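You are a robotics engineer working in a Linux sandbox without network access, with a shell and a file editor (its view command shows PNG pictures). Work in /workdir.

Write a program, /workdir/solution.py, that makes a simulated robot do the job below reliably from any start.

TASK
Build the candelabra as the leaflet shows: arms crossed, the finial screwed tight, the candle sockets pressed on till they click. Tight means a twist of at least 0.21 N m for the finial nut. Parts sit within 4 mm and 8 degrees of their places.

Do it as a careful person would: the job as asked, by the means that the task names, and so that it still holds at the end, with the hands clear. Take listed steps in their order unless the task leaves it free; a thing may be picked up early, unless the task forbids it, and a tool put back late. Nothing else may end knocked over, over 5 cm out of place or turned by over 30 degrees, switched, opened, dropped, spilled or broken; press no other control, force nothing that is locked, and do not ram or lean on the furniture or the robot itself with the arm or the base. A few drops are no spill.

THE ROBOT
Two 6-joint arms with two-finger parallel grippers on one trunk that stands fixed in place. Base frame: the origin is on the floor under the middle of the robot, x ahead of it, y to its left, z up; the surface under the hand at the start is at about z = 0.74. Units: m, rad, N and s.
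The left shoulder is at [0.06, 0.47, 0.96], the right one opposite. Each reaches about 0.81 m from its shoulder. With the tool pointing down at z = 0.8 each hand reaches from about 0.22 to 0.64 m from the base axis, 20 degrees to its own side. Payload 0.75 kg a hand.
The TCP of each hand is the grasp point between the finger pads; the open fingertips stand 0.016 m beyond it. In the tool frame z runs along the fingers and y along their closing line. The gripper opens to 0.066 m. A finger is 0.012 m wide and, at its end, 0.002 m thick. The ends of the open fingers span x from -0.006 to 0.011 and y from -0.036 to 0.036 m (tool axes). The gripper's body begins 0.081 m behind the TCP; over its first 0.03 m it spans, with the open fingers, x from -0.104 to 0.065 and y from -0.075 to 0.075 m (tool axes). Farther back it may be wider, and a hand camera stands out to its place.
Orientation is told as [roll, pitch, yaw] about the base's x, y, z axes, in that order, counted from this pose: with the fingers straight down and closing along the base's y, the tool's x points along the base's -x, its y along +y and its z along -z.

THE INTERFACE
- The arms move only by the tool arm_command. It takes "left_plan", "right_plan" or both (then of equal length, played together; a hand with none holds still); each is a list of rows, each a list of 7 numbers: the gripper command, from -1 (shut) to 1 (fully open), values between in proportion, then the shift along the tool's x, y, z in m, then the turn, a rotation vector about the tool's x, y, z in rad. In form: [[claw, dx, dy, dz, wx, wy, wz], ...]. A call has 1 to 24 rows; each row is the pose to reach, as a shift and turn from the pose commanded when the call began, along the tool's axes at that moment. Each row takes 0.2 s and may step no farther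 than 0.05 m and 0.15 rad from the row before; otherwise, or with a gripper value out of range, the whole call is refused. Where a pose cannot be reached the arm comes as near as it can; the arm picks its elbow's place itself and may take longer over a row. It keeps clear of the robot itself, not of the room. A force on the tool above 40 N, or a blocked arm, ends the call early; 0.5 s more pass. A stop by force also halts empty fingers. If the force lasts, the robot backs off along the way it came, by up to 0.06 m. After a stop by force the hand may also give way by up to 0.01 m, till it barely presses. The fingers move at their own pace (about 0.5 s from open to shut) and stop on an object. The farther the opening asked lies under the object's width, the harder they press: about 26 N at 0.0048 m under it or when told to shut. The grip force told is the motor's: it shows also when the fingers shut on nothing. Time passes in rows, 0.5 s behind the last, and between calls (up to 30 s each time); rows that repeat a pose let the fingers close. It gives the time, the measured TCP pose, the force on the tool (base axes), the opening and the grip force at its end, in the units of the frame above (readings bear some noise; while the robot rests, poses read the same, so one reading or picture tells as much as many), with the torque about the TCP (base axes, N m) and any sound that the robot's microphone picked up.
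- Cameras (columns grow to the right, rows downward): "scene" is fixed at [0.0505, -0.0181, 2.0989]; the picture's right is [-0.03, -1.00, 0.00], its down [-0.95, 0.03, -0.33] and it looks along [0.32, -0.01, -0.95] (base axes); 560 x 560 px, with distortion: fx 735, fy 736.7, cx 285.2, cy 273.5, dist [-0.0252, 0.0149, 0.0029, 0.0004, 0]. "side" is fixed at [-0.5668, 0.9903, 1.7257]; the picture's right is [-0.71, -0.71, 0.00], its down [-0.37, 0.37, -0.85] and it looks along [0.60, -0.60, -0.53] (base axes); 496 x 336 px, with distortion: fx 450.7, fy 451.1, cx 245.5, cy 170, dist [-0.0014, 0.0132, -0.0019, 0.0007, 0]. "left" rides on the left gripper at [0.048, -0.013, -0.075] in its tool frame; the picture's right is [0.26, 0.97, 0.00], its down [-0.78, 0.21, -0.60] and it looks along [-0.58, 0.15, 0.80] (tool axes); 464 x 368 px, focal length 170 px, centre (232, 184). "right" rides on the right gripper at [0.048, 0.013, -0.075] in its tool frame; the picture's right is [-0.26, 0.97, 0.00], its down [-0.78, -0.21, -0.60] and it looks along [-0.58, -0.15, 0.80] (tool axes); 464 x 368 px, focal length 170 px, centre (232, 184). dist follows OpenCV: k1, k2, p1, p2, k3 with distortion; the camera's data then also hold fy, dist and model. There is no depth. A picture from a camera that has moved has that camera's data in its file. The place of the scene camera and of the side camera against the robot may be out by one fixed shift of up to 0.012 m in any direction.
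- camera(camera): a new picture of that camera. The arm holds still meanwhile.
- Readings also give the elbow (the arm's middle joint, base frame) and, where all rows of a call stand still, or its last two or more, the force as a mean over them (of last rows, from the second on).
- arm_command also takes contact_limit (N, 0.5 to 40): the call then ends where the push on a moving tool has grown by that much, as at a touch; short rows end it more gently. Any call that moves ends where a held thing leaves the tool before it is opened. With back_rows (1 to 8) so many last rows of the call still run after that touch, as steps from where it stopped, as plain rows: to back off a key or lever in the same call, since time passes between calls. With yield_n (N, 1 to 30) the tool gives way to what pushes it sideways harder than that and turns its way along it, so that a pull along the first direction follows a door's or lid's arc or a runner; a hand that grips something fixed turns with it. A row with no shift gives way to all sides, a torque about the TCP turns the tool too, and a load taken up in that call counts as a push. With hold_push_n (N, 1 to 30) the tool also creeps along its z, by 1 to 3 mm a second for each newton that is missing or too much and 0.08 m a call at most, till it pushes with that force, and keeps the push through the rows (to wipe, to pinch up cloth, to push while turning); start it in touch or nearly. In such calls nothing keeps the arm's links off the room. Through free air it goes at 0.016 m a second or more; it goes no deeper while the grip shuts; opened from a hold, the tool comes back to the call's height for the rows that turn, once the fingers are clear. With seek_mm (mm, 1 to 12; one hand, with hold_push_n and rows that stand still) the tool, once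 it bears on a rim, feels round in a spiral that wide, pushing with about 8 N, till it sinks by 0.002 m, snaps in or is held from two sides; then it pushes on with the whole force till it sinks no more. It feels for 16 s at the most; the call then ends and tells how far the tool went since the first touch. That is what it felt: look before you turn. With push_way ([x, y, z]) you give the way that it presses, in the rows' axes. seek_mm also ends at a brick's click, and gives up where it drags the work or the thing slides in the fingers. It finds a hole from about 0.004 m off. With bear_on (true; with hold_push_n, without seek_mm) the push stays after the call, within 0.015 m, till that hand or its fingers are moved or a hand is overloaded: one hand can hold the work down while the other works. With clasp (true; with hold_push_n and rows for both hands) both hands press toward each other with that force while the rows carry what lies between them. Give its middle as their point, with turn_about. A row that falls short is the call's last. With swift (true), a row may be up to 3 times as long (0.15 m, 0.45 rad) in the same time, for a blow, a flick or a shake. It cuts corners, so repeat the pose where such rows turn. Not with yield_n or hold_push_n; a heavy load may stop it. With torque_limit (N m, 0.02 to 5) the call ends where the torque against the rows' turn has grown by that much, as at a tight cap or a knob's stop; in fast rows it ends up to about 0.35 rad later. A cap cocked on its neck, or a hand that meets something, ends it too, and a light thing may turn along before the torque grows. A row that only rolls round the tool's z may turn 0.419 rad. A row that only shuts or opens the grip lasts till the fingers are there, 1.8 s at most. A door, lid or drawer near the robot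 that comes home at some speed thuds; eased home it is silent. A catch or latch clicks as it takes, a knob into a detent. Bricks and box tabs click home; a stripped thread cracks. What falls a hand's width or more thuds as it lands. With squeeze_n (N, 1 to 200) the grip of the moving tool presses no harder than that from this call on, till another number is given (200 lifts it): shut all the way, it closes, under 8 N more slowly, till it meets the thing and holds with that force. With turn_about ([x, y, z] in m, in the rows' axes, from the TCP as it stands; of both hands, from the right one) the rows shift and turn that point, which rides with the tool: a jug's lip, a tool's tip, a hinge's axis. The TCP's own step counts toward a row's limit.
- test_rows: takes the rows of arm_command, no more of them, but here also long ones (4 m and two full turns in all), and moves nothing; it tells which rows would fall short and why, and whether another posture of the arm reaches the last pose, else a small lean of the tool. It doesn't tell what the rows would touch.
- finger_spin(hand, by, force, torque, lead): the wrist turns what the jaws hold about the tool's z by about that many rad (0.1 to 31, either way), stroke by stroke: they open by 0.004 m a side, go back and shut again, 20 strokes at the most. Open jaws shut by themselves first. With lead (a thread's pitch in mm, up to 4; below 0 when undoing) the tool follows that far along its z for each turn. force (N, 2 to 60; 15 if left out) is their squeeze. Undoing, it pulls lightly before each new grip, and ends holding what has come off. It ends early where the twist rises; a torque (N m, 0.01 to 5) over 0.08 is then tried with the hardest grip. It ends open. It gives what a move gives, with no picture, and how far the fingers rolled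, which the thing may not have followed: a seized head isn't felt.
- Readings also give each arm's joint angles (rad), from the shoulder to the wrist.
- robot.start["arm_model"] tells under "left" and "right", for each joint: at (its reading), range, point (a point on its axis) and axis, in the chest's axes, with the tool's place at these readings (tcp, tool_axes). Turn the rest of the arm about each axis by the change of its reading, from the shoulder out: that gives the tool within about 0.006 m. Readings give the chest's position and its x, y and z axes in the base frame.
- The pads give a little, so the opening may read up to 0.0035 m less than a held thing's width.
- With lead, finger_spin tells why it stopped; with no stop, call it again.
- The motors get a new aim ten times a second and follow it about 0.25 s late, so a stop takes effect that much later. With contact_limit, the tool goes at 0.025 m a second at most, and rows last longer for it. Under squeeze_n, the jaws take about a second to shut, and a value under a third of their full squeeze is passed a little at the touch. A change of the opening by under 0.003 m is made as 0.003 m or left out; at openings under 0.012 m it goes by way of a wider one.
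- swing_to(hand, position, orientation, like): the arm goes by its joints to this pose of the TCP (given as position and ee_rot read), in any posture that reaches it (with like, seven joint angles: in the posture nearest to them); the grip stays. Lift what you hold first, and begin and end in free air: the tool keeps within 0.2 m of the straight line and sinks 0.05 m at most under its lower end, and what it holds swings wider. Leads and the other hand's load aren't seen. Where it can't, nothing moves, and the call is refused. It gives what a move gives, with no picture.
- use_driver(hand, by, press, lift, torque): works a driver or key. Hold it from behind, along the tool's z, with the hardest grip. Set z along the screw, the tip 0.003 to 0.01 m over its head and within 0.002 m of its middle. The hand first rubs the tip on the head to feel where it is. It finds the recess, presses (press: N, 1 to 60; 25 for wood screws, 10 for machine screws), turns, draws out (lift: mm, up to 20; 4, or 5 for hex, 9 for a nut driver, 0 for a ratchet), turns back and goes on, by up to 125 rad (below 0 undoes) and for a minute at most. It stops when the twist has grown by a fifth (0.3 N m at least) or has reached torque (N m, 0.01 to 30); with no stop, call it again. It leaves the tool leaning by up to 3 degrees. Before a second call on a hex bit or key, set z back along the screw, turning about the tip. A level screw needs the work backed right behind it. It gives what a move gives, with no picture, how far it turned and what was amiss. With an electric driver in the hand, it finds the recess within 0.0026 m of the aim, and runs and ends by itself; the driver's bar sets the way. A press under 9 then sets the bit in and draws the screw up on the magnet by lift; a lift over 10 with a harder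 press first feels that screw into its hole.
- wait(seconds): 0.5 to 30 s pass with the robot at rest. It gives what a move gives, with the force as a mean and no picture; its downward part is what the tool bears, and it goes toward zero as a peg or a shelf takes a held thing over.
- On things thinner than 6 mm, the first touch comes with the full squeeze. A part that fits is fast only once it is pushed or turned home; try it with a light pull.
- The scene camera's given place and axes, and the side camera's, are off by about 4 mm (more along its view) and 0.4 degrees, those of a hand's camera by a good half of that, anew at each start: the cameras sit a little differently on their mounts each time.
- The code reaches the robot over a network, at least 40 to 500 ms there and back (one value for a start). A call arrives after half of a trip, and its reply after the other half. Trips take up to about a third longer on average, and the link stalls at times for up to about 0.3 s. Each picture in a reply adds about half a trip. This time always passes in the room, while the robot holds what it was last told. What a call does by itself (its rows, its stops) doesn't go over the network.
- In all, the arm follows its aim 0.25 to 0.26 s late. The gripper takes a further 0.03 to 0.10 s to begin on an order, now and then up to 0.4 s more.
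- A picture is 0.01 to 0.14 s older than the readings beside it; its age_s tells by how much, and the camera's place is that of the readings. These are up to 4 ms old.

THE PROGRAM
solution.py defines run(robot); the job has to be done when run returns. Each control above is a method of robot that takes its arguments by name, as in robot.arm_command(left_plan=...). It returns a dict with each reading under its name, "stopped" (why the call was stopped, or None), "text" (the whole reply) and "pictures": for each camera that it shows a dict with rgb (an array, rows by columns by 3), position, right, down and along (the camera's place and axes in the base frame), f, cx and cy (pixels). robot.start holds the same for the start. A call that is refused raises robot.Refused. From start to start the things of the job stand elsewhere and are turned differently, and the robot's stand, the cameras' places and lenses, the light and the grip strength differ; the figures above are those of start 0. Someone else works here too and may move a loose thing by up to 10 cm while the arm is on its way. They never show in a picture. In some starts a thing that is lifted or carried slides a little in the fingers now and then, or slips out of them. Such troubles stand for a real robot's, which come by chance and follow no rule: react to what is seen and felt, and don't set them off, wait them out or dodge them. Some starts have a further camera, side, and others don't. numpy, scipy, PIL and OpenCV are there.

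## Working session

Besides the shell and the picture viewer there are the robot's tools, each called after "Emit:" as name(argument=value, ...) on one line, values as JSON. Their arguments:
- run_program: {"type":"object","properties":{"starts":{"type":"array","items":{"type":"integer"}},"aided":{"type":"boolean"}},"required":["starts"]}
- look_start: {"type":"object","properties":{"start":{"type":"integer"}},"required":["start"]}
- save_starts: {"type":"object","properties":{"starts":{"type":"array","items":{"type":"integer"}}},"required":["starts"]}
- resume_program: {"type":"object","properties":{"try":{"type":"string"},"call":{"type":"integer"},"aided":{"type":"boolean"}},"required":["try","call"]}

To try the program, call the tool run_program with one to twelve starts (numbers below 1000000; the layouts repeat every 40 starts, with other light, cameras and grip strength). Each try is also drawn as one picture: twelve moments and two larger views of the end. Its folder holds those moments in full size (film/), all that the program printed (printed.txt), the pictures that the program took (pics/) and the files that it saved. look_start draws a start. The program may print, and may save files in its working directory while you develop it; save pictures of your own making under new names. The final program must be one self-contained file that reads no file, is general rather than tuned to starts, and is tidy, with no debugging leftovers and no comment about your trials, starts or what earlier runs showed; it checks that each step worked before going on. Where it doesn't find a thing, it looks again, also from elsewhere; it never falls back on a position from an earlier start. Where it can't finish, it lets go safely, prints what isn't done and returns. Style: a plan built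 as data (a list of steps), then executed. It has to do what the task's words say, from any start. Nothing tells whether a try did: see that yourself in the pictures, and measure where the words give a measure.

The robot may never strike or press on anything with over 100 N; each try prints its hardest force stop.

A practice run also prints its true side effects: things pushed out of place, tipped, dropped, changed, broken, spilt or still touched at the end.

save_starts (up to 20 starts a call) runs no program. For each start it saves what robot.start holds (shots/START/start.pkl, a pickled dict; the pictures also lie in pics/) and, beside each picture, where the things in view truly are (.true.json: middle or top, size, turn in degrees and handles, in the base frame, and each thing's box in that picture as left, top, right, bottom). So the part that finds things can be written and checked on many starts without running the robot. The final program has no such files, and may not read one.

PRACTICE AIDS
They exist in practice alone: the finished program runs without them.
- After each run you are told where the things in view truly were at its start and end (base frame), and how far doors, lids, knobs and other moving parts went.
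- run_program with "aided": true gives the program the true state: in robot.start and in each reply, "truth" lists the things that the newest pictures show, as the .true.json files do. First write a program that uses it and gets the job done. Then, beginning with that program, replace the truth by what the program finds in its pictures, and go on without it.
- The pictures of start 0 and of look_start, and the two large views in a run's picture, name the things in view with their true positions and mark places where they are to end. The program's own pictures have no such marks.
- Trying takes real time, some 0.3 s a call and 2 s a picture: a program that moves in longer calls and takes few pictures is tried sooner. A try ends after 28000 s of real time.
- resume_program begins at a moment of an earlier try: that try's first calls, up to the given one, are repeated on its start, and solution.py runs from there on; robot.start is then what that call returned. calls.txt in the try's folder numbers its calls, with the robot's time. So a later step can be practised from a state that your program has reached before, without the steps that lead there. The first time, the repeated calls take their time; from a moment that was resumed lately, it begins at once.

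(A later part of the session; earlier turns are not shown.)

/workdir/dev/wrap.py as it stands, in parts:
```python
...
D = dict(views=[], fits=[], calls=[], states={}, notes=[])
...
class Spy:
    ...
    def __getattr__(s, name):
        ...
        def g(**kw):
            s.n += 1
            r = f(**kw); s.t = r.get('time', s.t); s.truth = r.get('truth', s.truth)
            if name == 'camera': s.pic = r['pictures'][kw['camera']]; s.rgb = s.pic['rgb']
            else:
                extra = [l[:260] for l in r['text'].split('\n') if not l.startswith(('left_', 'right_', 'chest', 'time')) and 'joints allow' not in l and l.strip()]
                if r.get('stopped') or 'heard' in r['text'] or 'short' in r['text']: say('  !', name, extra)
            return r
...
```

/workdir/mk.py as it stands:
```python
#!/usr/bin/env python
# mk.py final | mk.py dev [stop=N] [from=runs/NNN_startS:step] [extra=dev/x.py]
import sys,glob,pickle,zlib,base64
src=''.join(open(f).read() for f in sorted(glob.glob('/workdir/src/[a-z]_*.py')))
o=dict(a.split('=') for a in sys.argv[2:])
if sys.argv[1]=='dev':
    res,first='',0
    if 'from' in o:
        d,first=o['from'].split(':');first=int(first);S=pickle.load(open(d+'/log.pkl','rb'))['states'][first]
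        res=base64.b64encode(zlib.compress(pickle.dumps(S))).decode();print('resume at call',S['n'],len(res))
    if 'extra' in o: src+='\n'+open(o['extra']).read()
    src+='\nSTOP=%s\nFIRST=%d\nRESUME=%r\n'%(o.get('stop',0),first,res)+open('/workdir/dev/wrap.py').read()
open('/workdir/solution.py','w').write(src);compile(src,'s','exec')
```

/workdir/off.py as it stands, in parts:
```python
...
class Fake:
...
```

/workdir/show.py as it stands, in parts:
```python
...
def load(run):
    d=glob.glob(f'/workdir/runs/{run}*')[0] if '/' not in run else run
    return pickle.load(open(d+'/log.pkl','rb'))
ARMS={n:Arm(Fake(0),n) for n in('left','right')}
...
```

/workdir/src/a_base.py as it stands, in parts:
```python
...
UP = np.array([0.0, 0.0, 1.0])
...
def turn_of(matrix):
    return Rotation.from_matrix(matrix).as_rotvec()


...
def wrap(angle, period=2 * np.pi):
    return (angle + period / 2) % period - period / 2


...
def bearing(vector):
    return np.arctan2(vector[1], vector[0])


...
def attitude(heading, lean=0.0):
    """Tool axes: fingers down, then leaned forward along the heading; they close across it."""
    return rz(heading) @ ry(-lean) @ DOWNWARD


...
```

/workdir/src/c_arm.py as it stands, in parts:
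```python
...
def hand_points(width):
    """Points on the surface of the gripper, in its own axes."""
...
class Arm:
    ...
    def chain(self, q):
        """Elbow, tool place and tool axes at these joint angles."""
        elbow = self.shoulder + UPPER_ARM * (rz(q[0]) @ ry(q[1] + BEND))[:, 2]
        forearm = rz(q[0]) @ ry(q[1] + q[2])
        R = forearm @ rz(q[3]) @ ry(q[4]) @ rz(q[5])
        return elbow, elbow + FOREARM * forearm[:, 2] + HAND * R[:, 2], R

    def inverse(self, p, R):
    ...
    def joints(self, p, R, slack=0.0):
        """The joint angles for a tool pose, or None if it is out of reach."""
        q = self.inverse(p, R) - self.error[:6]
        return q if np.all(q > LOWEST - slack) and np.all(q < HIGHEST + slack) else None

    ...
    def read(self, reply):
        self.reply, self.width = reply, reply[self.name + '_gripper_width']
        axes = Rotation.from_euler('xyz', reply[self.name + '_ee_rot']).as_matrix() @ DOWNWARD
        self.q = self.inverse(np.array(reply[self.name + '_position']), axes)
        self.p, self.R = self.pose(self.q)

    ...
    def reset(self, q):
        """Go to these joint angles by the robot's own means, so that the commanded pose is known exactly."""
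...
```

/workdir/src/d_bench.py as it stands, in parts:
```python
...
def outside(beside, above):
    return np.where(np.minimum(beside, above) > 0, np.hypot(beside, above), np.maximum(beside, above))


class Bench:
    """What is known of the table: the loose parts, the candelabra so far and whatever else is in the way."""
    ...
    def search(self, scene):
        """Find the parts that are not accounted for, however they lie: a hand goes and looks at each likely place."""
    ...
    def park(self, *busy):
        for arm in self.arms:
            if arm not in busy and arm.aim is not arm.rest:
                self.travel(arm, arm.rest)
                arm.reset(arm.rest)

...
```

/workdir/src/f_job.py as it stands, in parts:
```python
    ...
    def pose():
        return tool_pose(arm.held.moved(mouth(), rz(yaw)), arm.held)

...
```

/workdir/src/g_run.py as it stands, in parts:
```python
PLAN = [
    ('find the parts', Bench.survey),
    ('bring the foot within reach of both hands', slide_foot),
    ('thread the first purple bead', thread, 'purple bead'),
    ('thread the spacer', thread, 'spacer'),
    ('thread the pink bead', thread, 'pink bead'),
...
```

```bash
cd /workdir
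grep -n -A14 "step 19 press" runs/046_start2/printed_full.txt | grep -v scan | cut -c1-200 | head -50; python show.py 046_start2 calls 660 681 | cut -c1-200
```

```text
202:[661 1071s] == step 19 press socket 3 until it clicks real 502
203-[664 1078s]    fit 242 locate pin sup 0.85 d [-0.4 -0.4  0. ] [0. 0. 0.]
204-[668 1086s]    sink from [0.2152 0.0006 0.9236] to [0.2147 0.0015 0.9064] want 0.9059 F [-0.1, 1.6, 0.7]
205-[681 1100s] Could not press socket 3 until it clicks: the socket does not click.
206-[689 1118s]    fit 243 find_foot foot sup 0.60 d [-1.8  3.2  0. ] [0. 0. 0.]
208:[689 1118s] == step 19 press socket 3 until it clicks real 524
209-[692 1126s]    fit 253 locate pin sup 0.77 d [-0.3 -0.3  0. ] [0. 0. 0.]
210-[696 1134s]    sink from [ 0.2141 -0.0021  0.9234] to [ 0.2138 -0.0024  0.9116] want 0.9060 F [-1.0, 2.8, 7.3]
211-[709 1149s] Could not press socket 3 until it clicks: the socket does not click.
212-[717 1167s]    fit 254 find_foot foot sup 0.64 d [-1.4  1.3  0. ] [0. 0. 0.]
214:[717 1167s] == step 19 press socket 3 until it clicks real 548
215-[720 1176s]    fit 264 locate pin sup 0.75 d [-0.1 -0.3  0. ] [0. 0. 0.]
216-[724 1183s]    sink from [ 0.2139 -0.0024  0.9238] to [ 0.2137 -0.0017  0.9123] want 0.9054 F [-2.9, 5.3, 11.5]
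217-[735 1196s] Could not press socket 3 until it clicks: the socket does not click.
218-[743 1208s]    fit 265 find_foot foot sup 0.64 d [-2.2  2.3  0. ] [0. 0. 0.]
220:[743 1208s] == step 19 press socket 3 until it clicks real 569
221-[746 1217s]    fit 275 locate pin sup 0.92 d [-0.  -0.2  0. ] [0. 0. 0.]
222-[750 1225s]    sink from [ 0.2144 -0.0026  0.9229] to [ 0.2137 -0.0016  0.9037] want 0.9042 F [-0.4, 0.8, 1.0]
223-[755 1230s]   ! arm_command ['heard: snap']
224-[756 1232s] == step 20 put on socket 4 real 579
225-[756 1232s]   pick socket [ 0.3764 -0.1131] right cost 2.76 lean 0.85 -> [ 0.3373 -0.0624  0.9272]
226-[762 1250s]    fit 276 confirm socket sup 0.72 d [2.5 2.1 0. ] [0. 0. 0.]
227-[762 1250s]    fit 277 identify socket 1 views sup 0.72 [ 0.3789 -0.111   0.7575] tilt 0 yaw 0
228-[769 1258s]    fit 278 gauge socket sup 0.65 d [-0.2 -2.  -1.3] [-2.5  0.4 -0. ]
229-[769 1258s]    fit 279 gauge socket sup 0.81 d [-0.4 -2.5 -1.1] [-4.4  0.8 -0. ]
230-[769 1258s]   held [21.9  0.1 21.4] w 0.0269 gf 33.0
231-[771 1262s]    fit 280 gauge socket sup 0.97 d [-0.1  0.1  0.1] [0. 0. 0.]
232-[771 1262s]    fit 284 locate pin sup 0.85 d [-0.2 -0.1  0. ] [0. 0. 0.]
233-[776 1271s]    sink from [ 0.3369 -0.0615  0.942 ] to [ 0.3382 -0.0624  0.9283] want 0.9279 F [-1.9, -3.0, 2.8]
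234-[780 1275s]    fit 288 locate pin sup 0.71 d [-0.1 -0.   0. ] [0. 0. 0.]
660 l follow [ 0.2132 -0.0006  0.9592] hd 30.2 lag [-2 39 12 -5 -3 -5] F [0.4, -0.7, -1.8] M [-0.09, 0.06, -0.04] w 0.0374 0.0
663 l follow [0.212  0.0022 0.9621] hd -150.1 lag [-4  4  9  1 -2 -2] F [-0.5, 2.7, -0.2] M [-0.03, -0.01, 0.02] w 0.0 24.3
665 l follow [0.2134 0.     0.9426] hd -150.1 lag [ 3 11  2 -3  5  4] F [1.4, -1.4, 0.0] M [0.06, 0.05, 0.01] w 0.0 23.7
666 l poise [ 0.2127 -0.0013  0.9402] hd -150.2 lag [-1 10  7 -2  1  2] F [-0.5, 1.9, -0.2] M [-0.05, -0.05, 0.02] w 0.0 23.5
667 l poise [ 0.2134 -0.0003  0.9396] hd -150.2 lag [-1 10  9  0 -1  2] F [-1.7, 3.7, -1.1] M [-0.09, -0.05, 0.0] w 0.0 24.1
668 l sink [0.213  0.0001 0.9223] hd -150.2 lag [-1  3  9  1 -4  1] F [-0.1, 1.6, 0.7] M [0.0, -0.01, -0.03] w 0.0 23.3
669 l press_ [ 0.2135 -0.0014  0.9181] hd -150.0 lag [ -2  18 -12   2  14   1] F [0.5, -3.0, 7.0] M [0.11, -0.01, -0.04] w 0.0 23.5
670 l press_ [ 0.2136 -0.0019  0.9175] hd -150.0 lag [ -2  12 -10   2  10   1] F [0.0, -3.5, 9.1] M [0.09, 0.0, 0.01] w 0.0 23.3
671 l press_ [ 0.2137 -0.0021  0.9172] hd -150.0 lag [-2  6 -9  1  9  1] F [1.0, -2.7, 10.5] M [0.11, -0.02, -0.02] w 0.0 23.6
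672 l press_ [ 0.2137 -0.0024  0.917 ] hd -150.0 lag [ -2   1 -11   2  11   0] F [-0.5, 0.6, 13.5] M [0.15, 0.01, 0.02] w 0.0 23.5
673 l press_ [ 0.2137 -0.0027  0.9168] hd -150.0 lag [ -2  -4 -11   1  11   1] F [-0.1, 0.8, 14.1] M [0.14, 0.01, 0.01] w 0.0 24.2
674 l press_ [ 0.2137 -0.0029  0.9167] hd -150.0 lag [ -2  -9 -14   1  15   1] F [-0.7, 1.7, 17.3] M [0.22, 0.05, 0.01] w 0.0 23.8
675 l press_ [ 0.2137 -0.0031  0.9166] hd -150.0 lag [ -2 -14 -14   0  17   1] F [-1.3, 4.0, 19.2] M [0.24, 0.01, 0.01] w 0.0 23.7
676 l press_ [ 0.2135 -0.0035  0.9163] hd -150.0 lag [ -3 -18 -17   1  21   0] F [-2.3, 6.7, 23.6] M [0.21, 0.01, 0.02] w 0.0 23.8
677 l press_ [ 0.2135 -0.0038  0.9162] hd -150.0 lag [ -3 -25 -15   0  18   1] F [-3.3, 6.5, 27.0] M [0.22, -0.02, 0.01] w 0.0 23.5
678 l press_ [ 0.2135 -0.0042  0.9162] hd -150.0 lag [ -3 -28 -19   1  24   0] F [-3.4, 7.6, 28.2] M [0.25, -0.01, 0.05] w 0.0 23.5
679 l press_ [ 0.2133 -0.0051  0.9161] hd -150.0 lag [ -4 -34 -20   0  23  -1] F [-4.1, 8.0, 32.1] M [0.27, 0.0, 0.04] w 0.0 23.7
680 l press_ [ 0.2124 -0.0066  0.9158] hd -150.1 lag [ -6 -37 -24  -1  25  -1] F [-3.5, 7.2, 33.3] M [0.29, -0.01, 0.06] w 0.0 23.2
681 l follow [ 0.2142 -0.0002  0.9713] hd -150.1 lag [ -2  29  24   0 -11   0] F [0.3, -1.3, -2.2] M [-0.1, -0.01, 0.0] w 0.0 24.1
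```

```bash
cd /workdir; grep -n -B22 -A8 "step 17 press" runs/046_start6/printed_full.txt | grep -v scan | cut -c1-200 | head -40; python show.py 046_start6 calls 612 631 | cut -c1-200
```

```text
151-[557 854s]   held [11.   0.8 32.8] w 0.0262 gf 32.7
152-[559 858s]    fit 188 gauge socket sup 0.96 d [-0.9 -0.1 -1.2] [-1.7  1.4 -0. ]
153-[559 858s]    fit 192 locate pin sup 0.90 d [0. 0. 0.] [0. 0. 0.]
154-[566 871s]    sink from [0.3943 0.0457 0.9401] to [0.3938 0.0453 0.9283] want 0.9270 F [-1.1, -0.8, 1.3]
155-[570 874s]    fit 196 locate pin sup 0.79 d [0. 0. 0.] [0. 0. 0.]
156-[570 874s]    fit 197 check socket sup 0.79 d [-0.5 -0.8 -0.3] [0. 0. 0.]
157-[570 874s] == step 15 press socket 1 until it clicks real 420
158-[576 891s]    fit 201 locate pin sup 0.82 d [-0.3  0.1  0. ] [0. 0. 0.]
159-[580 898s]    sink from [0.3937 0.0471 0.9642] to [0.3942 0.0457 0.9485] want 0.9465 F [0.8, 0.1, 0.5]
160-[586 903s]   ! arm_command ['heard: snap', 'stops so far: 1, the hardest at 40 N']
161-[587 905s] == step 16 put on socket 2 real 433
162-[587 905s]   pick socket [ 0.5678 -0.4479] right cost 0.72 lean 0.15 -> [0.2599 0.0468 0.8855]
163-[592 919s]    fit 202 confirm socket sup 0.84 d [ 1.1 -0.3  0. ] [0. 0. 0.]
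164-[599 926s]    fit 203 gauge socket sup 0.68 d [-2.9  0.2 -1.6] [ 0.2  1.2 -0. ]
165-[599 926s]    fit 204 gauge socket sup 0.79 d [-1.6  0.6 -3.8] [ 0.6  3.1 -0. ]
166-[599 926s]   held [ 5.1  0.1 35.1] w 0.0269 gf 32.6
167-[601 932s]    fit 205 gauge socket sup 0.63 d [ 0.1 -0.  -0. ] [ 0. -0. -0.]
168-[601 932s]    fit 206 gauge socket sup 0.93 d [1.7 2.8 1.2] [ 3.8 -3.2 -0. ]
169-[601 932s]    fit 210 locate pin sup 0.93 d [ 0. -0.  0.] [0. 0. 0.]
170-[608 944s]    sink from [0.2598 0.0459 0.8972] to [0.2602 0.0458 0.8863] want 0.8848 F [-1.0, -2.0, 1.9]
171-[612 947s]    fit 214 locate pin sup 0.89 d [-0.1  0.1  0. ] [0. 0. 0.]
172-[612 947s]    fit 215 check socket sup 0.76 d [-0.5  0.1  0.2] [0. 0. 0.]
173:[612 947s] == step 17 press socket 2 until it clicks real 451
174-[618 964s]    fit 219 locate pin sup 0.86 d [ 0.1 -0.1  0. ] [0. 0. 0.]
175-[621 969s]    sink from [0.2601 0.0459 0.9218] to [0.2598 0.0468 0.9043] want 0.9038 F [0.0, 0.2, 1.4]
176-[631 980s] Could not press socket 2 until it clicks: the socket does not click.
177-[639 996s]    fit 220 find_foot foot sup 0.72 d [ 0.6 -0.7  0. ] [0. 0. 0.]
179:[639 996s] == step 17 press socket 2 until it clicks real 474
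180-[642 1003s]    fit 231 locate pin sup 0.67 d [-0.3 -0.1  0. ] [0. 0. 0.]
181-[646 1010s]    sink from [0.2592 0.0465 0.9225] to [0.2587 0.0467 0.9116] want 0.9046 F [-1.3, 3.5, 10.6]
182-[653 1018s] Could not press socket 2 until it clicks: the socket does not click.
183-[661 1030s]    fit 232 find_foot foot sup 0.70 d [ 1.  -1.2  0. ] [0. 0. 0.]
185:[661 1030s] == step 17 press socket 2 until it clicks real 489
186-[664 1038s]    fit 243 locate pin sup 0.57 d [-0.1 -0.3  0. ] [0. 0. 0.]
187-[668 1045s]    sink from [0.2588 0.0461 0.9238] to [0.2576 0.0476 0.9059] want 0.9045 F [-0.3, -0.3, 1.8]
188-[682 1060s] Could not press socket 2 until it clicks: the socket does not click.
189-[690 1073s]    fit 244 find_foot foot sup 0.58 d [ 0.7 -0.9  0. ] [0. 0. 0.]
191:[690 1073s] == step 17 press socket 2 until it clicks real 517
192-[693 1081s]    fit 255 locate pin sup 0.69 d [-0.2 -3.1  0. ] [0. 0. 0.]
193-[697 1088s]    sink from [0.2605 0.0411 0.9233] to [0.2597 0.0428 0.9053] want 0.9044 F [0.7, 0.6, 0.3]
614 r follow [ 0.0301 -0.7245  1.0538] hd -87.0 lag [ 3 15  4  3 -8  4] F [-0.2, -2.9, 0.8] M [-0.06, -0.02, -0.01] w 0.0378 0.0
617 l follow [0.2606 0.0409 0.965 ] hd -20.1 lag [ 0 11 11  1  2  3] F [-1.8, 3.8, -0.2] M [-0.08, -0.03, 0.01] w 0.0 25.8
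619 l follow [0.2622 0.0456 0.9408] hd -20.1 lag [-2 38 -3 -6  8  0] F [2.3, -4.8, -0.1] M [0.05, 0.04, 0.01] w 0.0 25.3
620 l poise [0.2619 0.0453 0.9378] hd -20.2 lag [ 0 11  6 -1  3  3] F [-1.4, 1.4, 0.5] M [0.09, -0.01, 0.0] w 0.0 25.4
621 l sink [0.2618 0.0458 0.9202] hd -20.1 lag [ 0  3  7  0 -1  1] F [0.0, 0.2, 1.4] M [0.07, 0.04, -0.01] w 0.0 25.5
622 l press_ [0.2626 0.0436 0.9175] hd -20.2 lag [ 0 11 -8  0  8  4] F [1.6, -1.7, 8.1] M [0.0, 0.09, 0.0] w 0.0 25.5
623 l press_ [0.2627 0.0433 0.9173] hd -20.2 lag [  0   7 -10  -2  10   5] F [0.1, -2.4, 10.9] M [0.04, 0.11, 0.0] w 0.0 25.7
624 l press_ [0.2627 0.0433 0.9172] hd -20.2 lag [  0   2 -13   0  14   4] F [0.7, -0.2, 12.9] M [0.08, 0.12, 0.03] w 0.0 25.5
625 l press_ [0.2628 0.0432 0.9172] hd -20.2 lag [  0  -5 -12   0  15   4] F [-0.2, 1.2, 17.0] M [0.13, 0.12, -0.01] w 0.0 25.9
626 l press_ [0.2629 0.0431 0.917 ] hd -20.2 lag [  0 -10 -13  -1  17   4] F [-1.5, 4.4, 18.8] M [0.13, 0.14, 0.02] w 0.0 25.0
627 l press_ [0.2628 0.0431 0.917 ] hd -20.2 lag [  0 -17 -12  -1  17   4] F [-1.7, 3.7, 20.9] M [0.17, 0.13, 0.02] w 0.0 25.0
628 l press_ [0.2629 0.0429 0.9169] hd -20.2 lag [  0 -21 -16  -1  24   4] F [-3.2, 6.2, 25.2] M [0.17, 0.15, -0.01] w 0.0 24.8
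629 l press_ [0.2631 0.0426 0.9167] hd -20.2 lag [ -1 -26 -17   1  26   3] F [-3.4, 7.9, 30.5] M [0.19, 0.18, 0.01] w 0.0 25.4
630 l press_ [0.2632 0.0425 0.9167] hd -20.1 lag [  0 -32 -17   0  27   2] F [-5.0, 10.2, 34.2] M [0.23, 0.21, -0.01] w 0.0 25.0
631 l follow [0.2623 0.0443 0.9715] hd -19.7 lag [-1 29 15  1 -5 -4] F [0.7, -1.6, -1.9] M [-0.11, -0.01, 0.01] w 0.0 25.5
```

```bash
cd /workdir; cat > an3.py <<'E'
exec(open('/workdir/show.py').read().split("if __name__")[0])
import re
for d in sorted(glob.glob('runs/04[3-9]_start*')+glob.glob('runs/05*_start*')):
    if len(sys.argv)>1 and not d[5:8]>=sys.argv[1]: continue
    try: D=load(d)
    except Exception: continue
    txt=open(d+'/printed_full.txt').read()
    snaps=[int(m) for m in re.findall(r'\[(\d+) \d+s\]   ! arm_command \[.heard: snap',txt)]
    err={v['h']:v['error'] for v in D['views']}
    C=D['calls'];i=0
    while i<len(C):
        if C[i]['by']=='press_socket':
            j=i
            while j<len(C) and C[j]['by']=='press_socket': j+=1
            A=ARMS[C[i]['h']];A.error=err[C[i]['h']]
            tip=lambda c:(lambda p,R:p+R@[0.002,0,0.016])(*A.pose(c['q']))
            R=A.pose(C[i]['q'])[1]
            ok=C[j-1]['n'] in snaps
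            k=j-2 if ok and j-2>=i else j-1
            print(d[5:],C[i]['n'],C[i]['h'][0],'OK ' if ok else 'no ',tip(C[i-1]),'d',((tip(C[k])-tip(C[i-1]))*1e3).round(1),'end',((tip(C[j-1])-tip(C[i-1]))*1e3).round(1),'hd %4.0f ln %.2f'%(np.degrees(bearing(R[:,1])-np.pi/2),np.arccos(-R[2,2])),'F',C[k]['F'],'n',j-i)
            i=j
        else: i+=1
E
python an3.py
```

```text
043_start0 609 l OK  [0.4049 0.043  0.9459] d [ 1.7 -2.3 -2.4] end [ 2.7 -3.6 -2.8] hd  -60 ln 0.20 F [1.3, -1.0, 13.2] n 4
043_start0 663 l OK  [0.2735 0.0792 0.9028] d [ 1.9 -3.2 -1.7] end [ 1.7 -3.1 -2.7] hd  -50 ln 0.00 F [-1.8, 5.2, 16.0] n 5
043_start0 698 r OK  [ 0.371  -0.0876  0.9051] d [ 3.9  2.6 -3.4] end [ 3.6  2.6 -4.2] hd  -60 ln 0.00 F [-2.8, -3.4, 16.1] n 6
043_start0 731 r OK  [ 0.2431 -0.0532  0.9484] d [ 0.8  3.  -3.4] end [ 0.8  2.7 -4.3] hd   50 ln 0.00 F [-0.9, -0.8, 13.6] n 5
044_start1 930 l OK  [0.3532 0.0995 0.9027] d [ 1.8 -1.7 -2.4] end [ 2.5 -1.8 -3.4] hd -180 ln 0.01 F [-1.7, 2.6, 11.5] n 4
044_start1 967 r OK  [ 0.4089 -0.0253  0.9437] d [ 1.8  1.4 -1. ] end [ 2.3  2.1 -1.3] hd   50 ln 0.20 F [0.4, 0.9, 12.8] n 4
044_start1 1029 l OK  [0.2349 0.0505 0.9454] d [ 0.7 -3.6 -4. ] end [ 0.6 -3.6 -4.9] hd -180 ln 0.01 F [-1.5, 4.0, 13.3] n 5
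044_start3 862 l OK  [0.3984 0.068  0.9454] d [ 2.6 -3.  -3. ] end [ 2.9 -2.8 -4. ] hd  -60 ln 0.10 F [-1.5, 2.0, 17.9] n 7
044_start3 904 l OK  [0.2632 0.0693 0.9023] d [ 1.9 -3.5 -2.2] end [ 1.6 -3.5 -2.7] hd -180 ln 0.00 F [-1.2, 2.7, 12.0] n 5
044_start3 940 r OK  [ 0.397  -0.0671  0.903 ] d [ 3.   2.1 -3.1] end [ 3.1  1.7 -4.3] hd  -80 ln 0.00 F [-1.3, -3.9, 17.9] n 7
044_start3 974 r OK  [ 0.2639 -0.0659  0.9459] d [ 1.1  2.7 -3.3] end [ 1.4  2.9 -4.4] hd -150 ln 0.00 F [-1.5, -3.2, 13.8] n 5
044_start4 788 l OK  [0.337  0.0526 0.9048] d [ 1.2 -2.5 -3.1] end [ 1.1 -2.7 -3.8] hd -170 ln 0.01 F [-1.6, 2.5, 16.2] n 6
044_start4 823 r OK  [0.2055 0.0134 0.9456] d [ 0.3  1.9 -1.2] end [ 0.4  1.9 -2. ] hd -160 ln 0.00 F [-0.4, -1.4, 13.3] n 4
044_start4 874 r OK  [ 0.3727 -0.0779  0.9462] d [ 1.6  1.1 -1.6] end [ 2.1  1.3 -2.4] hd -240 ln 0.01 F [-0.2, -1.5, 13.3] n 4
044_start4 910 r OK  [ 0.2434 -0.1168  0.9063] d [ 2.6  2.3 -4.4] end [ 2.8  2.1 -4.9] hd  -80 ln 0.00 F [-1.6, -2.9, 15.3] n 5
046_start1 562 l OK  [0.3003 0.0932 0.903 ] d [ 1.  -2.5 -3.6] end [ 1.3 -2.6 -3.9] hd  -60 ln 0.01 F [-2.1, 3.1, 15.6] n 5
046_start1 620 l OK  [0.4194 0.0211 0.945 ] d [ 2.7 -3.8 -2.3] end [ 2.4 -3.7 -3. ] hd  -60 ln 0.30 F [-0.8, 1.0, 13.9] n 6
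046_start1 658 r OK  [ 0.3512 -0.0908  0.9028] d [ 2.3  2.4 -1.1] end [ 2.9  2.4 -2. ] hd    0 ln 0.00 F [0.1, -1.3, 14.0] n 4
046_start1 705 r OK  [ 0.236  -0.0218  0.9454] d [ 1.2  3.1 -2. ] end [ 0.9  3.1 -2.3] hd    0 ln 0.01 F [-0.5, -2.1, 15.8] n 5
046_start2 578 l OK  [0.2807 0.1144 0.9436] d [ 1.  -1.5 -1.9] end [ 0.8 -1.5 -2.4] hd -130 ln 0.00 F [-1.0, 1.5, 15.3] n 4
046_start2 633 l OK  [0.3973 0.0488 0.9016] d [ 2.  -2.6 -1.5] end [ 2.7 -2.6 -2.3] hd -200 ln 0.00 F [-2.0, 2.7, 17.3] n 7
046_start2 669 l no  [0.2147 0.0015 0.9064] d [-0.4 -7.8 -6.6] end [-0.4 -7.8 -6.6] hd -150 ln 0.01 F [-3.5, 7.2, 33.3] n 12
046_start2 697 l no  [ 0.2138 -0.0024  0.9116] d [ -0.8  -7.8 -11.3] end [ -0.8  -7.8 -11.3] hd -170 ln 0.00 F [-3.4, 5.1, 33.4] n 12
046_start2 725 l no  [ 0.2137 -0.0017  0.9123] d [ -0.4  -6.4 -10.4] end [ -0.4  -6.4 -10.4] hd -160 ln 0.00 F [-2.5, 5.4, 34.4] n 10
046_start2 751 l OK  [ 0.2137 -0.0016  0.9037] d [ 1.  -2.  -2.8] end [ 0.8 -2.1 -3.7] hd -100 ln 0.01 F [-0.1, 2.4, 16.0] n 5
046_start2 787 r OK  [ 0.3356 -0.0622  0.9454] d [ 1.9  1.6 -3.1] end [ 2.1  1.7 -4.1] hd  -10 ln 0.01 F [-0.4, -1.9, 13.6] n 5
046_start5 661 l OK  [0.3435 0.1042 0.9074] d [ 1.9 -2.6 -6.7] end [ 2.1 -2.7 -7.3] hd  -80 ln 0.01 F [0.0, 1.5, 12.8] n 5
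046_start5 697 r OK  [ 0.4245 -0.0021  0.9464] d [ 2.8  3.5 -4. ] end [ 3.6  4.2 -4. ] hd   50 ln 0.30 F [0.3, 0.6, 15.3] n 7
046_start5 735 l no  [0.2366 0.0221 0.9462] d [ 1.5 -5.7 -3.2] end [ 1.5 -5.7 -3.2] hd -170 ln 0.00 F [-2.3, 8.0, 35.9] n 11
046_start5 763 l no  [0.2374 0.0219 0.9539] d [  3.1  -6.6 -10.7] end [  3.1  -6.6 -10.7] hd -140 ln 0.00 F [-2.1, 2.8, 36.6] n 11
046_start5 790 l no  [0.2365 0.0194 0.9542] d [  2.7  -5.6 -10.9] end [  2.7  -5.6 -10.9] hd -140 ln 0.01 F [-1.5, 3.5, 35.5] n 11
046_start5 817 l no  [0.2359 0.0194 0.9542] d [ -1.6  -7.1 -10.9] end [ -1.6  -7.1 -10.9] hd -180 ln 0.00 F [-3.4, 3.8, 33.8] n 11
046_start5 843 l no  [0.2362 0.019  0.9545] d [ 0.7 -7.7 -2.6] end [ 0.7 -7.7 -2.6] hd -170 ln 0.00 F [0.4, -1.2, 33.7] n 8
046_start5 866 l OK  [0.2356 0.0213 0.9459] d [ 1.3 -3.3 -3. ] end [ 1.3 -2.8 -3.7] hd -110 ln 0.00 F [-0.2, -1.1, 15.4] n 5
046_start5 903 r OK  [ 0.3176 -0.0846  0.9042] d [ 2.2  3.1 -3.8] end [ 2.2  2.6 -4.6] hd  -20 ln 0.01 F [-1.2, -1.7, 16.6] n 5
046_start6 581 l OK  [0.3942 0.0457 0.9485] d [ 1.9 -1.2 -4.7] end [ 1.9 -1.1 -5.6] hd  -50 ln 0.09 F [-1.5, 0.7, 15.8] n 6
046_start6 622 l no  [0.2598 0.0468 0.9043] d [ 1.7 -4.  -3.6] end [ 1.7 -4.  -3.6] hd  -20 ln 0.00 F [-5.0, 10.2, 34.2] n 9
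046_start6 647 l no  [0.2587 0.0467 0.9116] d [ 0.9 -3.9  0. ] end [ 0.9 -3.9  0. ] hd -120 ln 0.00 F [-3.6, 8.6, 33.7] n 6
046_start6 669 l no  [0.2576 0.0476 0.9059] d [ -4.3  -3.8 -17.3] end [ -4.3  -3.8 -17.3] hd -180 ln 0.00 F [-8.9, 14.4, 35.1] n 13
046_start6 698 l no  [0.2597 0.0428 0.9053] d [ -6.9  -6.8 -18.7] end [ -6.9  -6.8 -18.7] hd  -20 ln 0.01 F [-8.7, 9.6, 30.3] n 13
046_start6 728 l no  [0.2579 0.0424 0.9023] d [ -3.8  -5.  -13.7] end [ -3.8  -5.  -13.7] hd -120 ln 0.02 F [-8.3, 12.3, 34.1] n 12
046_start6 757 l no  [0.258  0.0416 0.9024] d [ -5.4  -8.7 -20.9] end [ -5.4  -8.7 -20.9] hd  -70 ln 0.01 F [-5.4, 4.7, 24.1] n 13
046_start7 742 l OK  [0.281  0.1152 0.9428] d [ 1.6 -2.9 -1.6] end [ 1.3 -2.8 -1.9] hd -180 ln 0.01 F [-0.6, 0.9, 16.6] n 5
046_start7 780 l OK  [0.3874 0.0328 0.9017] d [ 1.3 -1.6 -1.3] end [ 1.2 -3.  -1.8] hd  -80 ln 0.10 F [-0.6, -0.3, 13.1] n 4
046_start7 815 r OK  [0.1999 0.0086 0.907 ] d [ 1.3  2.2 -4.2] end [ 1.   2.5 -4.8] hd  -50 ln 0.01 F [-0.8, -1.6, 14.8] n 5
046_start7 853 r OK  [ 0.3055 -0.0725  0.9448] d [ 1.5  1.9 -1.6] end [ 1.7  1.6 -2.3] hd -180 ln 0.00 F [-2.4, -3.4, 15.1] n 5
046_start8 606 l OK  [0.3269 0.1247 0.9041] d [ 3.6 -3.5 -4.2] end [ 3.4 -2.9 -4.6] hd  -90 ln 0.00 F [-0.6, 1.2, 14.7] n 5
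046_start8 645 r OK  [ 0.3776 -0.0003  0.9457] d [ 1.9  3.  -3. ] end [ 2.2  3.2 -3.5] hd   60 ln 0.20 F [-0.2, -0.6, 15.8] n 7
046_start8 687 l no  [0.2021 0.0736 0.9458] d [ 0.1 -5.4 -5.2] end [ 0.1 -5.4 -5.2] hd -160 ln 0.01 F [-4.0, 9.2, 37.1] n 10
046_start8 712 l no  [0.2019 0.0721 0.9518] d [ 1.5 -2.6 -0. ] end [ 1.5 -2.6 -0. ] hd   80 ln 0.00 F [-2.5, 9.0, 36.0] n 6
046_start8 734 l no  [0.2006 0.0725 0.9468] d [ -1.8  -5.8 -20. ] end [ -1.8  -5.8 -20. ] hd  -30 ln 0.01 F [-4.7, 7.9, 28.6] n 13
046_start8 762 l no  [0.1995 0.0692 0.9471] d [ -2.   -5.2 -20.3] end [ -2.   -5.2 -20.3] hd  -60 ln 0.01 F [-3.9, 7.8, 29.7] n 13
046_start8 791 l no  [0.199  0.0661 0.9443] d [ -1.7  -4.9 -17.3] end [ -1.7  -4.9 -17.3] hd -160 ln 0.01 F [-6.2, 10.5, 30.8] n 13
046_start8 819 l no  [0.1978 0.0617 0.9446] d [ -1.5  -4.4 -18.1] end [ -1.5  -4.4 -18.1] hd   60 ln 0.01 F [-5.1, 12.8, 33.6] n 13
```

```bash
cd /workdir; cat > an4.py <<'E'
exec(open('/workdir/show.py').read().split("if __name__")[0])
X=[];Y=[]
def jac(A,q):
    _,p,R=A.chain(q);J=[]
    for e in np.eye(6):
        _,p2,R2=A.chain(q+1e-5*e);J.append(np.r_[(p2-p),turn_of(R2@R.T)]/1e-5)
    return np.array(J)
for d in sorted(glob.glob('runs/046_start*')):
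    D=load(d);x=[];y=[]
    for c in D['calls']:
        A=ARMS[c['h']]
        if abs(c['q']-c['aim']).max()<.07 and c['by'] in('press_socket','sink','poise','settle'):
            x.append(c['q']-c['aim']);y.append(jac(A,c['q'])@np.r_[c['F'],c['M']])
    x=np.array(x);y=np.array(y)
    print(d,len(x),[('%.0f'%np.polyfit(x[:,k],y[:,k],1)[0],'%.2f'%np.corrcoef(x[:,k],y[:,k])[0,1]) for k in range(6)])
    X.append(x);Y.append(y)
x=np.vstack(X);y=np.vstack(Y)
for k in range(6):
    a,b=np.polyfit(x[:,k],y[:,k],1);print(k,a,-b/a,np.std(y[:,k]-a*x[:,k]-b), 'inverse',1/np.polyfit(y[:,k],x[:,k],1)[0])
E
python an4.py; sed -n '/step 12 put/,$p' runs/046_start4/printed_full.txt | cut -c1-260 | head -24;  sed -n '/step 13 put/,$p' runs/046_start9/printed_full.txt | cut -c1-420 | head -5
```

```text
runs/046_start1 279 [('14', '0.13'), ('81', '0.51'), ('82', '0.55'), ('4', '0.12'), ('35', '0.32'), ('3', '0.42')]
runs/046_start2 290 [('22', '0.18'), ('206', '0.78'), ('188', '0.89'), ('7', '0.17'), ('33', '0.45'), ('0', '0.02')]
runs/046_start4 114 [('22', '0.25'), ('59', '0.46'), ('117', '0.58'), ('-0', '-0.01'), ('78', '0.58'), ('7', '0.53')]
runs/046_start5 338 [('24', '0.18'), ('206', '0.79'), ('228', '0.91'), ('4', '0.08'), ('10', '0.09'), ('2', '0.18')]
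runs/046_start6 264 [('72', '0.78'), ('215', '0.79'), ('155', '0.84'), ('33', '0.59'), ('72', '0.77'), ('8', '0.74')]
runs/046_start7 319 [('9', '0.08'), ('97', '0.56'), ('103', '0.64'), ('9', '0.23'), ('28', '0.29'), ('0', '0.02')]
runs/046_start8 296 [('50', '0.35'), ('184', '0.77'), ('181', '0.83'), ('3', '0.06'), ('54', '0.61'), ('4', '0.45')]
runs/046_start9 132 [('15', '0.11'), ('53', '0.46'), ('53', '0.46'), ('17', '0.36'), ('49', '0.37'), ('6', '0.68')]
0 40.84278045877571 0.00034125678604798746 0.3158512720397075 inverse 283.94012063145624
1 172.44699950295512 0.01862388258806038 2.2549268436237826 inverse 319.6694899855229
2 161.30377753488997 0.008276937570900395 1.1728624464831623 inverse 258.02067077729544
3 10.27747665215476 0.00034950197879020107 0.1381201584990357 inverse 186.78063074021782
4 47.20960420140645 -0.00212674613317916 0.579796155274653 inverse 201.83847366482522
5 4.34545530368435 0.00032245901799857305 0.031336638620520545 inverse 19.32619225541124
[469 850s] == step 12 put on drip ring 3 real 382
[469 850s]   pick ring [ 0.2346 -0.4093] right cost 1.04 lean 0.15 -> [0.2069 0.0104 0.9212]
[472 858s]    fit 164 confirm ring sup 0.91 d [-0.5 -0.4  0. ] [0. 0. 0.]
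[473 860s]   ! arm_command ["right hand out of reach, approached as far as the arm can: row 2 (row 2: the arm would meet the robot's body; short by 0.015 m and 0.0 rad)", 'stops so far: 1, the hardest at 40 N']
[474 861s]   ! arm_command ["right hand out of reach, approached as far as the arm can: row 1 (row 1: the arm would meet the robot's body; short by 0.021 m and 0.017 rad)", 'stops so far: 1, the hardest at 40 N']
[475 862s]   ! arm_command ["right hand out of reach, approached as far as the arm can: row 1 (row 1: the arm would meet the robot's body; short by 0.021 m and 0.017 rad)", 'stops so far: 1, the hardest at 40 N']
[476 863s]   ! arm_command ["right hand out of reach, approached as far as the arm can: row 1 (row 1: the arm would meet the robot's body; short by 0.02 m and 0.017 rad)", 'stops so far: 1, the hardest at 40 N']
[478 867s]   ! arm_command ["right hand out of reach, approached as far as the arm can: row 2 (row 2: the arm would meet the robot's body; short by 0.031 m and 0.035 rad)", 'stops so far: 1, the hardest at 40 N']
[479 868s]   ! arm_command ["right hand out of reach, approached as far as the arm can: row 1 (row 1: the arm would meet the robot's body; short by 0.025 m and 0.052 rad)", 'stops so far: 1, the hardest at 40 N']
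[480 869s]   ! arm_command ["right hand out of reach, approached as far as the arm can: row 1 (row 1: the arm would meet the robot's body; short by 0.042 m and 0.052 rad)", 'stops so far: 1, the hardest at 40 N']
[481 870s] Could not put on drip ring 3: the fingers did not close on the ring.
[489 888s]    fit 165 find_foot foot sup 0.74 d [0.3 0.1 0. ] [0. 0. 0.]
[489 888s]   scan [('foot', 291, -33, 0.69), ('rack', 439, -174, 0.91), ('sock', 334, -334, 0.75), ('ring', 533, -118, 0.64), ('sock', 448, -420, 0.69), ('ring', 234, -410, 0.64), ('sock', 274, -251, 0.69), ('sock', 456, -22, 0.61), ('cand', 433, -251, 0.0), (
[489 888s] == step 12 put on drip ring 3 real 393
[489 888s]   pick ring [ 0.2341 -0.4097] right cost 1.05 lean 0.15 -> [0.2069 0.0104 0.9212]
[492 900s]    fit 177 confirm ring sup 0.89 d [-0.2  0.1  0. ] [0. 0. 0.]
[493 901s]   ! arm_command ["right hand out of reach, approached as far as the arm can: row 1 (row 1: the arm would meet the robot's body; short by 0.005 m and 0.0 rad)", 'stops so far: 1, the hardest at 40 N']
[494 902s]   ! arm_command ["right hand out of reach, approached as far as the arm can: row 1 (row 1: the arm would meet the robot's body; short by 0.025 m and 0.017 rad)", 'stops so far: 1, the hardest at 40 N']
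[495 904s]   ! arm_command ["right hand out of reach, approached as far as the arm can: row 1 (row 1: the arm would meet the robot's body; short by 0.024 m and 0.017 rad)", 'stops so far: 1, the hardest at 40 N']
[496 904s]   ! arm_command ["right hand out of reach, approached as far as the arm can: row 1 (row 1: the arm would meet the robot's body; short by 0.024 m and 0.017 rad)", 'stops so far: 1, the hardest at 40 N']
[498 909s]   ! arm_command ["right hand out of reach, approached as far as the arm can: row 2 (row 2: the arm would meet the robot's body; short by 0.033 m and 0.035 rad)", 'stops so far: 1, the hardest at 40 N']
[499 910s]   ! arm_command ["right hand out of reach, approached as far as the arm can: row 1 (row 1: the arm would meet the robot's body; short by 0.029 m and 0.052 rad)", 'stops so far: 1, the hardest at 40 N']
[500 911s]   ! arm_command ["right hand out of reach, approached as far as the arm can: row 1 (row 1: the arm would meet the robot's body; short by 0.027 m and 0.017 rad)", 'stops so far: 1, the hardest at 40 N']
[501 912s] Could not put on drip ring 3: the fingers did not close on the ring.
[504 855s] == step 13 put on drip ring 4 real 387
[504 855s] Could not put on drip ring 4: there is no way to move the ring.
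[512 868s]    fit 175 find_foot foot sup 0.72 d [-0.7  1.   0. ] [0. 0. 0.]
[512 868s]    fit 181 gone socket sup 0.61 d [-0.   0.4  0. ] [0. 0. 0.]
[512 868s]   scan [('foot', 334, 1, 0.79), ('rack', 552, -103, 0.89), ('sock', 433, -272, 0.83), ('ring', 649, -64, 0.67), ('sock', 660, -249, 0.8), ('sock', 466, -110, 0.79), ('sock', 349, -340, 0.6), ('cand', 537, -180, 0.0), ('cand', 547, -129, 0.0), ('cand', 557, -78, 0.0), ('cand', 567, -27, 0.0)]
```

```bash
cd /workdir; python show.py 046_start4 calls 470 476 | cut -c1-150; cat > dev/e21.py <<'E'
import re
def probe(bench):
    arm = bench.arms[1]; out = []
    bench.park()
    arm.reset(arm.inverse(np.array([.33, -.3, .98]), attitude(0.3)))
    _, p0, R0 = arm.chain(arm.aim)
    for lean in (0, 0.3, -0.3):
      for x in (.2, .225, .25, .28):
        for y in (-.6, -.53, -.47, -.41, -.35, -.28, -.2, -.1, 0):
            b = bearing(np.array([x, y, 0]) - arm.shoulder)
            for sgn in (1, -1):
                hs = b + sgn * np.arange(0, 2.9, .26)
                poses = [(np.array([.33, y, .9]), attitude(b)), (np.array([x + .05, y, .8]), attitude(b, lean))] + [(np.array([x, y, .757]), attitude(h, lean)) for h in hs]
                rows = [[1, *(R0.T @ (p - p0)).tolist(), *turn_of(R0.T @ R).tolist()] for p, R in poses]
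                try: t = bench.robot.test_rows(right_plan=rows)['text']
                except bench.robot.Refused as e: t = 'REF ' + str(e)
                out.append((poses, t))
    pickle.dump(out, open('probe.pkl', 'wb'))
PLAN[:] = [('probe', probe)]
E
./mk.py dev extra=dev/e21.py; sed -i "s/if r.get('stopped') or 'heard' in r\['text'\] or 'short' in r\['text'\]:/if name != 'test_rows' and (r.get('stopped') or 'heard' in r['text'] or 'short' in r['text']):/" dev/wrap.py; ./mk.py dev extra=dev/e21.py
```

```text
471 r follow [ 0.2359 -0.4117  0.8087] hd -180.3 lag [ -5   4   3 -10   2   7] F [-1.7, -0.8, 0.4] M [-0.01, -0.08, 0.05] w 0.0659 0.1
473 r follow [ 0.2385 -0.4108  0.7923] hd -180.2 lag [-10 -89 -11 -21 103  19] F [0.1, -0.8, 0.6] M [-0.05, 0.06, 0.0] w 0.0659 0.0
474 r settle [ 0.2383 -0.4109  0.7922] hd -180.2 lag [ -17 -182  -23  -38  202   35] F [0.4, 1.4, 0.4] M [-0.03, 0.08, 0.07] w 0.0659 0.1
475 r settle [ 0.2381 -0.4109  0.7921] hd -180.2 lag [ -24 -275  -34  -55  300   51] F [0.5, 0.0, 1.3] M [-0.04, 0.09, 0.0] w 0.0659 0.0
476 r settle [ 0.2381 -0.4109  0.7922] hd -180.2 lag [ -30 -367  -46  -75  401   70] F [0.2, 0.2, 1.2] M [-0.03, 0.1, 0.04] w 0.0659 0.3
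```

Emit:
run_program(starts=[4], aided=true)

```text
start 4: the program ran to its end; ended at 94 s after 222 calls; force stops 0; side effects: none; picture: runs/047_start4/film.png
truly, at the start (base frame, m): candelabra foot middle [0.283, -0.046, 0.824], turned 148.0 degrees; faceted bead middle [0.479, 0.354, 0.754], turned -112.0 degrees; gem spacer middle [0.414, 0.12, 0.746], turned 135.0 degrees; faceted bead middle [0.298, 0.282, 0.754], turned 45.0 degrees; candelabra arm middle [0.294, 0.212, 0.763], turned 173.0 degrees; faceted bead middle [0.403, 0.362, 0.754], turned 107.0 degrees; candelabra arm middle [0.466, 0.279, 0.763], turned -176.0 degrees; drip ring middle [0.352, -0.22, 0.747], turned 56.0 degrees; taper candle middle [0.448, -0.089, 0.8], turned -94.0 degrees; drip ring middle [0.243, 0.102, 0.747], turned -95.0 degrees; taper candle middle [0.445, -0.14, 0.8], turned -94.0 degrees; drip ring middle [0.536, -0.111, 0.747], turned 87.0 degrees; taper candle middle [0.441, -0.192, 0.8], turned -94.0 degrees; drip ring middle [0.241, -0.406, 0.747], turned -111.0 degrees; taper candle middle [0.437, -0.244, 0.8], turned -94.0 degrees; finial nut middle [0.565, 0.427, 0.755], turned 50.0 degrees
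truly, at the end (base frame, m): candelabra foot middle [0.283, -0.046, 0.824], turned 148.0 degrees; faceted bead middle [0.479, 0.354, 0.754], turned -112.0 degrees; gem spacer middle [0.414, 0.12, 0.746], turned 135.0 degrees; faceted bead middle [0.298, 0.282, 0.754], turned 45.0 degrees; candelabra arm middle [0.294, 0.212, 0.763], turned 173.0 degrees; faceted bead middle [0.403, 0.362, 0.754], turned 107.0 degrees; candelabra arm middle [0.466, 0.279, 0.763], turned -176.0 degrees; drip ring middle [0.352, -0.22, 0.747], turned 56.0 degrees; taper candle middle [0.448, -0.089, 0.8], turned -94.0 degrees; drip ring middle [0.243, 0.102, 0.747], turned -95.0 degrees; taper candle middle [0.445, -0.14, 0.8], turned -94.0 degrees; drip ring middle [0.536, -0.111, 0.747], turned 87.0 degrees; taper candle middle [0.441, -0.192, 0.8], turned -94.0 degrees; drip ring middle [0.241, -0.406, 0.747], turned -111.0 degrees; taper candle middle [0.437, -0.244, 0.8], turned -94.0 degrees; finial nut middle [0.565, 0.427, 0.755], turned 50.0 degrees
[222 18s] The candelabra is built.
[0 0s] == step 0 probe real 0
end real 131
```

```bash
cd /workdir; cat > an5.py <<'E'
exec(open('/workdir/show.py').read().split("if __name__")[0])
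import re,collections
out=pickle.load(open('runs/047_start4/probe.pkl','rb'))
b=Bench(Fake(0));A=b.arms[1];b.clutter=[(np.ones((1,1)),0)]
rows=[]
for poses,t in out:
    why={}
    for m in re.finditer(r'rows? ([\d, to\-and]+): ([^;)]*)',t):
        why[m.group(1)]=m.group(2)
    rows.append(why)
print(out[0][1][:900]);print(out[30][1][:900]);print(out[50][1][:900])
print(collections.Counter(w for r in rows for w in r.values()))
E
python an5.py
```

```text
right hand would fall short: row 3, 4, 5, 6, 7, 8, 9, 10, 11, 12, 13, 14 (row 3: the arm would meet the robot's body; short by 0.015 m and 0.0 rad; no clear posture reaches the last pose from here; it does with the tool turned by [0.122, 0.506, 0.0] rad about the base axes)
right hand would fall short: row 3, 4, 5, 6, 7, 8, 9, 10, 11, 12, 13, 14 (row 3: the arm would meet the robot's body; short by 0.025 m and 0.0 rad; no clear posture reaches the last pose from here; it does with the tool turned by [0.017, 0.262, 0.0] rad about the base axes)
right hand would fall short: row 4, 5, 6, 7, 8, 9, 10, 11, 12, 13, 14 (row 4: the arm would meet the robot's body; short by 0.001 m and 0.244 rad; another posture of the arm reaches the last pose)
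Counter({"the arm would meet the robot's body": 161, "the arm can't take that pose from this posture": 18, 'joint 6 at its end (1 is at the shoulder': 12})
```

```bash
cd /workdir; cat > an5.py <<'E'
exec(open('/workdir/show.py').read().split("if __name__")[0])
import re,collections
out=pickle.load(open('runs/047_start4/probe.pkl','rb'))
b=Bench(Fake(0));A=b.arms[1];b.clutter=[(np.ones((1,1)),0)]
data=[]
for poses,t in out:
    m=re.search(r'\(row (\d+): ([^;)]*)',t)
    first=int(m.group(1))-1 if m else 99
    for k,(p,R) in enumerate(poses):
        if k<first and k>0: data.append((p,R,0))
        if k==first and 'body' in m.group(2): data.append((p,R,1))
print(len(data),sum(d[2] for d in data))
H=hand_points(.066)
F=[]
for p,R,hit in data:
    pts=p+H@R.T
    q=A.inverse(p,R)
    base=np.hypot(*(pts-A.shoulder)[:,:2].T).min()
    beam=outside(pts[:,0]-.185,pts[:,2]-.835).min()
    F.append((hit,base,beam,*p[:2],np.degrees(wrap(bearing(R[:,1])-np.pi/2)),np.arccos(-R[2,2])*np.sign(R[:,2]@np.cross(R[:,1],UP)),q[2],A.joints(p,R) is not None))
F=np.array(F,float)
np.set_printoptions(precision=3)
h=F[F[:,0]==1];h=h[(h[:,2]>.003)&(h[:,-1]>0)];print(h[np.lexsort((h[:,3],h[:,4]))][:,1:-1])
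o=F[F[:,0]==0];print('ok',len(o));print(o[np.argsort(o[:,1])][:12,1:-1]);print(o[np.argsort(o[:,2])][:12,1:-1])
E
python an5.py
```

```text
1154 161
[[   0.119    0.015    0.28    -0.53  -164.224    0.       2.566]
 [   0.098    0.015    0.28    -0.47  -163.866    0.       2.595]]
ok 993
[[   0.095    0.006    0.25    -0.53   -23.199    0.3      2.858]
 [   0.095    0.006    0.25    -0.53   -23.199    0.3      2.858]
 [   0.098    0.015    0.28    -0.47   163.866    0.       2.595]
 [   0.106    0.015    0.28    -0.53   148.611    0.       2.566]
 [   0.106    0.015    0.28    -0.41   179.121    0.       2.566]
 [   0.106    0.015    0.28    -0.41  -148.611    0.       2.566]
 [   0.111    0.001    0.28    -0.47   -14.897    0.3      2.789]
 [   0.111    0.001    0.28    -0.47    14.897    0.3      2.789]
 [   0.111    0.015    0.28    -0.47  -148.969    0.       2.595]
 [   0.111    0.015    0.28    -0.47   148.969    0.       2.595]
 [   0.112    0.017    0.275   -0.47     0.       0.3      2.807]
 [   0.112    0.017    0.275   -0.47     0.       0.3      2.807]]
[[   0.146   -0.037    0.2     -0.6    -57.776   -0.3      2.491]
 [   0.151   -0.031    0.2     -0.6    -42.879   -0.3      2.486]
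 [   0.151   -0.031    0.2     -0.6    -42.879   -0.3      2.486]
 [   0.14    -0.025    0.225   -0.6    -53.131    0.       2.63 ]
 [   0.162   -0.025    0.28    -0.6   -149.754   -0.3      2.549]
 [   0.171   -0.024    0.28    -0.6   -134.858   -0.3      2.494]
 [   0.135   -0.023    0.28    -0.53  -134.43    -0.3      2.643]
 [   0.146   -0.022    0.2     -0.6    -27.982   -0.3      2.491]
 [   0.161   -0.02     0.225   -0.6    -68.028   -0.3      2.439]
 [   0.145   -0.019    0.225   -0.6    -38.234    0.       2.63 ]
 [   0.145   -0.019    0.225   -0.6    -38.234    0.       2.63 ]
 [   0.214   -0.017    0.28    -0.28   130.196   -0.3      2.311]]
```

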